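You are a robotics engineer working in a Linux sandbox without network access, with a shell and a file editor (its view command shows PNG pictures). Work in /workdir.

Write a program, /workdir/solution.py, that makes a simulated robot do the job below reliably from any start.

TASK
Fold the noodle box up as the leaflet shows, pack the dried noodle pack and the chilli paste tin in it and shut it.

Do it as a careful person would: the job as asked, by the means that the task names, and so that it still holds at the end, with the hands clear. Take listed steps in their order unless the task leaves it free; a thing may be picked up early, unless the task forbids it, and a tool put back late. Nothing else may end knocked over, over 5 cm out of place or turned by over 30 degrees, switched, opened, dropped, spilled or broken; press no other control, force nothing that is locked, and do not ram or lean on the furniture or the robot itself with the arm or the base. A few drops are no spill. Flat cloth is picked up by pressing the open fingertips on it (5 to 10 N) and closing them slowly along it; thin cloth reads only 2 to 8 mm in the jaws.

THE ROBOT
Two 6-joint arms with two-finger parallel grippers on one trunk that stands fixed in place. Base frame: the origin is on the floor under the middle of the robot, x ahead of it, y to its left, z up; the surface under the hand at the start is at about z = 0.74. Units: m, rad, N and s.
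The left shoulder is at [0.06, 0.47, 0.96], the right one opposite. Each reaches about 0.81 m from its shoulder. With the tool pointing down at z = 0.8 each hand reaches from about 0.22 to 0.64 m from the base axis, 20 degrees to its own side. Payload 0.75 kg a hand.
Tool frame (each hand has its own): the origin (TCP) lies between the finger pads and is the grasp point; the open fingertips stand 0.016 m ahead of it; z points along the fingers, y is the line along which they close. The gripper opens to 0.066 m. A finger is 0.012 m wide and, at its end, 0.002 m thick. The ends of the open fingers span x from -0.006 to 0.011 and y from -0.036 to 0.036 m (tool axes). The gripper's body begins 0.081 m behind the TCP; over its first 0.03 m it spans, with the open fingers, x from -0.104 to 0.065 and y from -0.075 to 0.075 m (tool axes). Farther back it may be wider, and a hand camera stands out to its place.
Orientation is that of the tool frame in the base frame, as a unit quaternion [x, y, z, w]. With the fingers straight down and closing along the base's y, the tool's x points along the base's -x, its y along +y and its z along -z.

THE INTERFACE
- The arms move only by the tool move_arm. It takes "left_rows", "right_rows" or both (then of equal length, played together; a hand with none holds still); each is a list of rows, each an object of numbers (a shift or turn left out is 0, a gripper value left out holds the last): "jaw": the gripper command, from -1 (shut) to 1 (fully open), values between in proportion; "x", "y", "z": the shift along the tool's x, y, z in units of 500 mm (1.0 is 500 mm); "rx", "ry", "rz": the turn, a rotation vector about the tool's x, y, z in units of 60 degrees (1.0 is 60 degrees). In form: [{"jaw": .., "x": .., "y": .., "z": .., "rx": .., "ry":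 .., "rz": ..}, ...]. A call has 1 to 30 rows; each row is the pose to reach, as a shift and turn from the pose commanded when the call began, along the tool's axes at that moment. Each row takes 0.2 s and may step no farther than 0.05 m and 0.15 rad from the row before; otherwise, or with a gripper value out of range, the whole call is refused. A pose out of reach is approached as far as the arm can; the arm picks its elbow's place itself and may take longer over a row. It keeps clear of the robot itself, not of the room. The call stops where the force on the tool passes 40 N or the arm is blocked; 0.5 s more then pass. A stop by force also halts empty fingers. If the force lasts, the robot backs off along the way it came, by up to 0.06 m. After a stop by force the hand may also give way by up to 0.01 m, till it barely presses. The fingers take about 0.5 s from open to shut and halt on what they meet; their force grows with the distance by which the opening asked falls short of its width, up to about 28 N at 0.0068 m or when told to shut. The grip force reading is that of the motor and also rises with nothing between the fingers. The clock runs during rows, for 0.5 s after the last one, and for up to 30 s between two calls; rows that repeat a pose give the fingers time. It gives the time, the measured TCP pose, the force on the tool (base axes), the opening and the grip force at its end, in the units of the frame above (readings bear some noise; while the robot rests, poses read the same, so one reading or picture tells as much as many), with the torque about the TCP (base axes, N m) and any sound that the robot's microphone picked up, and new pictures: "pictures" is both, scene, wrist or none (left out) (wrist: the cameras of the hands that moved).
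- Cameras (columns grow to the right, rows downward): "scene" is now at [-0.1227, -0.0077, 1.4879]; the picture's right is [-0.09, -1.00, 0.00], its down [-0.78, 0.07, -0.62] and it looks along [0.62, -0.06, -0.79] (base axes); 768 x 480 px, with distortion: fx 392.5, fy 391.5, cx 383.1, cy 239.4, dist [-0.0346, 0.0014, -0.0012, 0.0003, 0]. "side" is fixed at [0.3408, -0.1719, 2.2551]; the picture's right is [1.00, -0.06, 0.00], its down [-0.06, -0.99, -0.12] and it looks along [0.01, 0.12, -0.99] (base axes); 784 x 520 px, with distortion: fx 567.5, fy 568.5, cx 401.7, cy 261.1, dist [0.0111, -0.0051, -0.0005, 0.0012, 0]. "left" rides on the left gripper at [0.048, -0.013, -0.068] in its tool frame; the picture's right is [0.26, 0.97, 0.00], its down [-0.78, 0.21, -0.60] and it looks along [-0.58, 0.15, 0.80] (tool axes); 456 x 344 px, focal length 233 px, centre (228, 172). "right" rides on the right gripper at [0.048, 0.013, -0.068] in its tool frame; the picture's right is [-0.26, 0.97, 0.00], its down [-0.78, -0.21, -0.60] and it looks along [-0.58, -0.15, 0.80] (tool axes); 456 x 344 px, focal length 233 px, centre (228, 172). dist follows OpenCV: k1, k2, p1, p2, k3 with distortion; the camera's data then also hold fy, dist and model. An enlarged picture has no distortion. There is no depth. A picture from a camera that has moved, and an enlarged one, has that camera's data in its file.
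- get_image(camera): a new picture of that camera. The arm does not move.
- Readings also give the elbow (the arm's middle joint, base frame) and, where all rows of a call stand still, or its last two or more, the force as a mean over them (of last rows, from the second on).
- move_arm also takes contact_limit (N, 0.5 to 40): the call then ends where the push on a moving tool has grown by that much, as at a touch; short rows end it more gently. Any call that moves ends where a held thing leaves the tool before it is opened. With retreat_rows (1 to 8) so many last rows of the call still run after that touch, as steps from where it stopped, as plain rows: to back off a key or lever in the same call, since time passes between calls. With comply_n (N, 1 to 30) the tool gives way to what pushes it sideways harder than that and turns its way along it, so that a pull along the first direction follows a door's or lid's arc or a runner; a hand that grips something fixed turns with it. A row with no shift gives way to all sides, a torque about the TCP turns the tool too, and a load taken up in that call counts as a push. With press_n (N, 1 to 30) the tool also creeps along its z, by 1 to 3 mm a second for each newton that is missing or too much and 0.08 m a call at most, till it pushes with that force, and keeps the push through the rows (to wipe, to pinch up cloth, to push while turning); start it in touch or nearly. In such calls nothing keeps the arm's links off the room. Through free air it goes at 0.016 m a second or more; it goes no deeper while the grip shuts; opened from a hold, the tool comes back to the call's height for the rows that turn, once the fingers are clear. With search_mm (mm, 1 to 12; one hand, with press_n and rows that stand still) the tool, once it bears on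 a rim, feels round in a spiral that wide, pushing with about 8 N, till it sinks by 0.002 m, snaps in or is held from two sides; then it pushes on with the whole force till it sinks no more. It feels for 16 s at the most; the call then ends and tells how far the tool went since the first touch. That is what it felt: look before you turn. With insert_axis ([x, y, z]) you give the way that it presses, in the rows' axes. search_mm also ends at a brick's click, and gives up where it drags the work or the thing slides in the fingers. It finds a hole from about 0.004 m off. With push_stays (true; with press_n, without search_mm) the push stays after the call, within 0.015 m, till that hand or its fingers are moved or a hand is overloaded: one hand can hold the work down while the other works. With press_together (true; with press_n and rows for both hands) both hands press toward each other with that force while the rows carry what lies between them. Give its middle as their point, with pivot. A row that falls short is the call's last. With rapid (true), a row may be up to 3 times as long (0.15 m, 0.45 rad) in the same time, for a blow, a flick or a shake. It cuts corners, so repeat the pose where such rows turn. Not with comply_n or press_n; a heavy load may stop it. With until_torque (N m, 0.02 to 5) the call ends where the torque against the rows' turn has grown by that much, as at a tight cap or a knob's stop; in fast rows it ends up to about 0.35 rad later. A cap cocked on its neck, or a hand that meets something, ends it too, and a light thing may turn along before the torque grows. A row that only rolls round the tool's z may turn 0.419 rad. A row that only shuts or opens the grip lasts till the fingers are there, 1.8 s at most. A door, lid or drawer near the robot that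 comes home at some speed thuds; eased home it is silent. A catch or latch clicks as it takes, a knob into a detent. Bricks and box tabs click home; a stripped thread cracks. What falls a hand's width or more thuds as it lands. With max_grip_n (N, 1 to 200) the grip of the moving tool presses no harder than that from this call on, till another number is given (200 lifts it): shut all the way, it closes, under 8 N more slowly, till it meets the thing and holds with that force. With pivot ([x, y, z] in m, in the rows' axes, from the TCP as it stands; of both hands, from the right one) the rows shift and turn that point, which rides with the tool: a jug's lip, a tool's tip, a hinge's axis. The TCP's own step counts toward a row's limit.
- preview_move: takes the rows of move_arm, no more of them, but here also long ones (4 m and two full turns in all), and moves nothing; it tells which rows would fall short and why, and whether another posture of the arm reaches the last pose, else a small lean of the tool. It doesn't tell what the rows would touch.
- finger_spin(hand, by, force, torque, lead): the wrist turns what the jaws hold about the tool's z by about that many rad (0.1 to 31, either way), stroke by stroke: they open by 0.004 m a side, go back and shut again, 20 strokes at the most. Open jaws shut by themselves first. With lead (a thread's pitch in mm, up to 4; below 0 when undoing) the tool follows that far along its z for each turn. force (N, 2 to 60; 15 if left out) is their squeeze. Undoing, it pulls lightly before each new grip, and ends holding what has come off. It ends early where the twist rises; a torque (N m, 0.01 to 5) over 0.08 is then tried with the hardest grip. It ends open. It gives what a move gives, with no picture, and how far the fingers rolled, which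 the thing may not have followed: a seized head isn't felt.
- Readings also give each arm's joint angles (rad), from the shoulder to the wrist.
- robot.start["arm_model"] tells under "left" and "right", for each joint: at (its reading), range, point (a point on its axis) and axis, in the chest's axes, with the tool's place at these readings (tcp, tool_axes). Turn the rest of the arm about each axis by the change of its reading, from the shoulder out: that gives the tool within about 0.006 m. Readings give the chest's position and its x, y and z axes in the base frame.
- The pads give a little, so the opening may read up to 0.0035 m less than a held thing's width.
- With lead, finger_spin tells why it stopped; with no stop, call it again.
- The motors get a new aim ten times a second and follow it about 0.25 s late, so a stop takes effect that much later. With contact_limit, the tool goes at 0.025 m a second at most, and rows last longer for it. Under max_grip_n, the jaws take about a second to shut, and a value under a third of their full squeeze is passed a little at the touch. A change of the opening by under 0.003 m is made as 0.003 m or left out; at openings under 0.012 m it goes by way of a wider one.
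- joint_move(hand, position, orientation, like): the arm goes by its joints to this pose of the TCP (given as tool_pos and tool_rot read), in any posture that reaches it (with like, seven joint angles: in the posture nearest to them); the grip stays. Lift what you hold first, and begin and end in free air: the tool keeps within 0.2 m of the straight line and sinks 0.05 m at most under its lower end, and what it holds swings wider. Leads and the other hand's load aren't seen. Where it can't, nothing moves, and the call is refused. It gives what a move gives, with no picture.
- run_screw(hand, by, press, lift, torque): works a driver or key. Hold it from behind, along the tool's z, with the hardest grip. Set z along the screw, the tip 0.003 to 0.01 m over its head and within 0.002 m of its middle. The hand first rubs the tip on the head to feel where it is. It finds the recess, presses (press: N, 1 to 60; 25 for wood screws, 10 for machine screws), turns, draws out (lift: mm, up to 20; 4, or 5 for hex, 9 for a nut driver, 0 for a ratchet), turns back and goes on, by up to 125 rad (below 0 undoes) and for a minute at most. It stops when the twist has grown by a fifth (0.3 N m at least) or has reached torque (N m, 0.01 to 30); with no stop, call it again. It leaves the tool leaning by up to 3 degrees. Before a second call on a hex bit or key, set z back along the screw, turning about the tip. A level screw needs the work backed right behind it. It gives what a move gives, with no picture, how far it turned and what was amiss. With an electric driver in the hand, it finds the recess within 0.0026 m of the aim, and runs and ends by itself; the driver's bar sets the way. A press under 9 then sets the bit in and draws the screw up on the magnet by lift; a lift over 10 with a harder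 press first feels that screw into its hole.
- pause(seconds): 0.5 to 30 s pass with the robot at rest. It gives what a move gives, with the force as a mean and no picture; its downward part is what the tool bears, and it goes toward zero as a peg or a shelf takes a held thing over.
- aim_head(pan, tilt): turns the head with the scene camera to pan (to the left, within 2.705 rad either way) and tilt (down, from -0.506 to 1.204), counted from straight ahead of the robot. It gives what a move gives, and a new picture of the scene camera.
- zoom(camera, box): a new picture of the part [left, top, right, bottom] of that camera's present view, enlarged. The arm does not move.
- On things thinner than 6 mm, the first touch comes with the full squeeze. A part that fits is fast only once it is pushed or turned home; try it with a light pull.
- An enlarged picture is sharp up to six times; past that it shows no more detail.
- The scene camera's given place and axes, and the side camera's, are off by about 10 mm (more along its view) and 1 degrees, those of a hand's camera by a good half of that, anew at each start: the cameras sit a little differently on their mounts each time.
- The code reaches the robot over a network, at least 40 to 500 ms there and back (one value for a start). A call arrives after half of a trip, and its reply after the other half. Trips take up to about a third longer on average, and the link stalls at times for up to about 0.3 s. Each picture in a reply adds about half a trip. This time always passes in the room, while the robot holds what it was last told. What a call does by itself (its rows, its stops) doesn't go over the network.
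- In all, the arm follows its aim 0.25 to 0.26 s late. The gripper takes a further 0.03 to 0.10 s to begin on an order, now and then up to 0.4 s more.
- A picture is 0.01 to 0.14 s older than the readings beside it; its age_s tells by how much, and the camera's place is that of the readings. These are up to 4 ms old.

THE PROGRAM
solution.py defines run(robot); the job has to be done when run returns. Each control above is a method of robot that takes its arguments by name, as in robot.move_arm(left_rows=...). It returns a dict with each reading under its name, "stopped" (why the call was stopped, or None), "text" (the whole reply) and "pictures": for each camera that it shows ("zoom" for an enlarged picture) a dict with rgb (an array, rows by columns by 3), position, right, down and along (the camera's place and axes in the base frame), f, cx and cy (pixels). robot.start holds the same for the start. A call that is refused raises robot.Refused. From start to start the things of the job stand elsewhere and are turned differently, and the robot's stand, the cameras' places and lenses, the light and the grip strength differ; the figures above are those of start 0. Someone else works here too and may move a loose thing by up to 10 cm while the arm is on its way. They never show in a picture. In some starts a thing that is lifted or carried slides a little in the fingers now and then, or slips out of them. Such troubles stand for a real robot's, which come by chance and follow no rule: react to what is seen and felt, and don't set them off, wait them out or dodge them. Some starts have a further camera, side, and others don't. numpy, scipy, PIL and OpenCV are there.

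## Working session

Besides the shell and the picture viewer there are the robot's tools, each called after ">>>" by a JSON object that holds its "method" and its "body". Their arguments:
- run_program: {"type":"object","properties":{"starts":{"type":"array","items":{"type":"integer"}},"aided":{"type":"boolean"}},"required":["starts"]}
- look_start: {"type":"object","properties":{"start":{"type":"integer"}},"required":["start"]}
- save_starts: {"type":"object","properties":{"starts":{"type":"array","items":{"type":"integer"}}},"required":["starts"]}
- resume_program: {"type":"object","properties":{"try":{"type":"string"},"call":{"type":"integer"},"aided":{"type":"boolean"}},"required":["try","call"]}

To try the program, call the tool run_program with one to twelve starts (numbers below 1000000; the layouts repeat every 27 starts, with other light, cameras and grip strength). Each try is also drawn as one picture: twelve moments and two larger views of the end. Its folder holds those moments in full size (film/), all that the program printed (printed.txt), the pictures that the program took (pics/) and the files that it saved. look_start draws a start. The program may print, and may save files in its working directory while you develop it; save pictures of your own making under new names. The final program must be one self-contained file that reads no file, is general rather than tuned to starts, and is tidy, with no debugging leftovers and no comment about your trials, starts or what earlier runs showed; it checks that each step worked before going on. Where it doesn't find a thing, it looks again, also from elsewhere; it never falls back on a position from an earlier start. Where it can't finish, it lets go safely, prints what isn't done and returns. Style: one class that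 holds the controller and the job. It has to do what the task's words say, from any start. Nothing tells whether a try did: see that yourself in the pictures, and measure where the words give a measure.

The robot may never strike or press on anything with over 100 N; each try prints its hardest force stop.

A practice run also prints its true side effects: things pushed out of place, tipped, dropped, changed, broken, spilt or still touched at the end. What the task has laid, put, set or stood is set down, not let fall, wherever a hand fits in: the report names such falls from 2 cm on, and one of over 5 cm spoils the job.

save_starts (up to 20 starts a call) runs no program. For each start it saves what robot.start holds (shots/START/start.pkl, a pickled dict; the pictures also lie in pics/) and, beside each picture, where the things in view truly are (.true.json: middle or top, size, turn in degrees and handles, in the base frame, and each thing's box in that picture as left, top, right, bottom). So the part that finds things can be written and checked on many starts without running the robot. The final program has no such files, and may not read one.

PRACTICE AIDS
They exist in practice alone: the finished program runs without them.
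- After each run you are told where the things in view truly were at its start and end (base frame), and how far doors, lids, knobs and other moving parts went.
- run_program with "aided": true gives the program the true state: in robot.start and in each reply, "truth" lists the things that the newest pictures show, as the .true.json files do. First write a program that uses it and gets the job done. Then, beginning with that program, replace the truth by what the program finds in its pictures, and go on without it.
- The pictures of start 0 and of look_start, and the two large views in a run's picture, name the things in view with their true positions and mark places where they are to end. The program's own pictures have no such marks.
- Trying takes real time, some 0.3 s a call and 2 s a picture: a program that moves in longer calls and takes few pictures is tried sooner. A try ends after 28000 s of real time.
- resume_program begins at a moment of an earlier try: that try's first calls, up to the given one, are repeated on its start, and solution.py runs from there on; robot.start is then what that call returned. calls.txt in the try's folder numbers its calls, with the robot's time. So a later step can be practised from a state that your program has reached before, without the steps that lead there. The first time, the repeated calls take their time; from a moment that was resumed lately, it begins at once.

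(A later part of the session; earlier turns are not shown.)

View /workdir/tmp/chk_090.png

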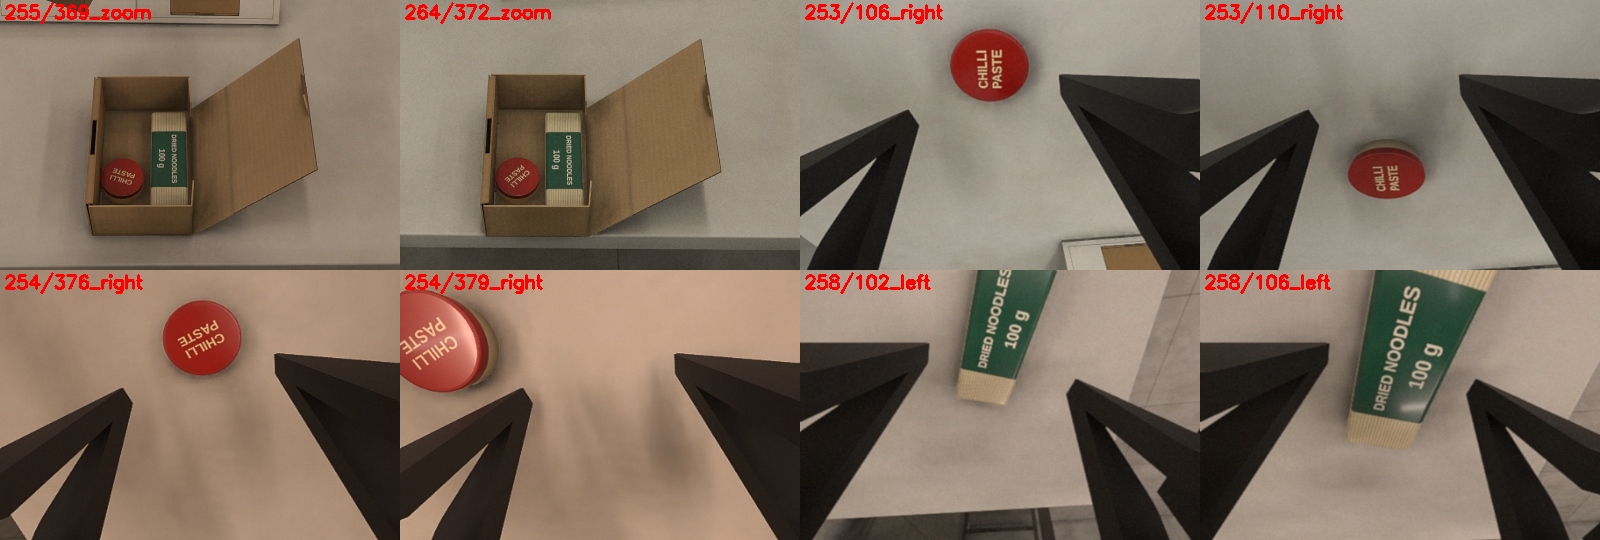

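View /workdir/tmp/ends_both.png

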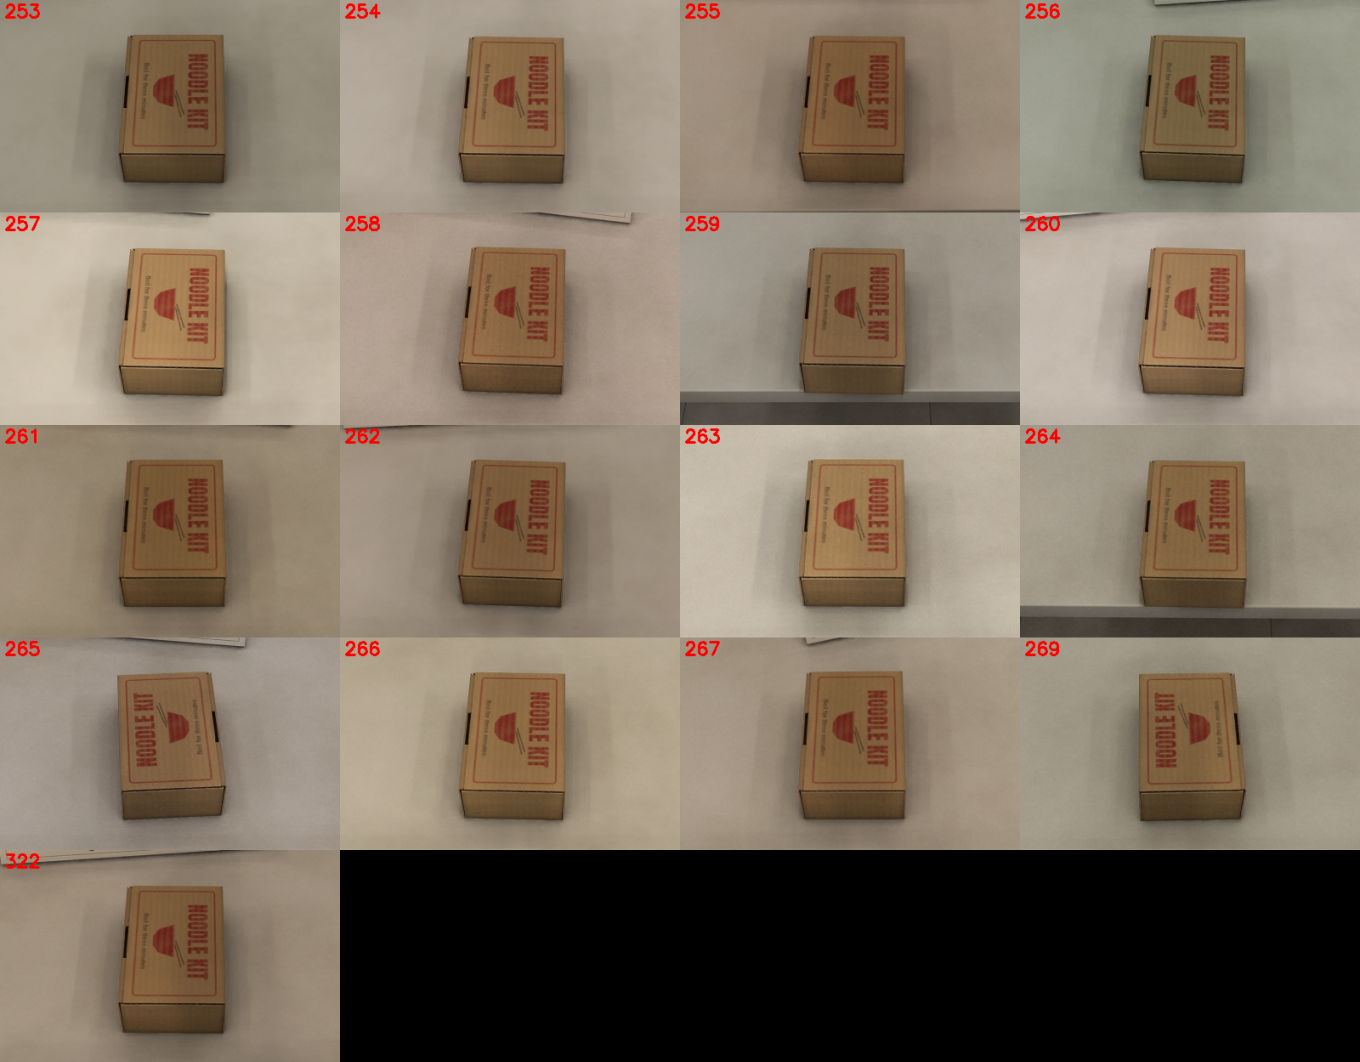

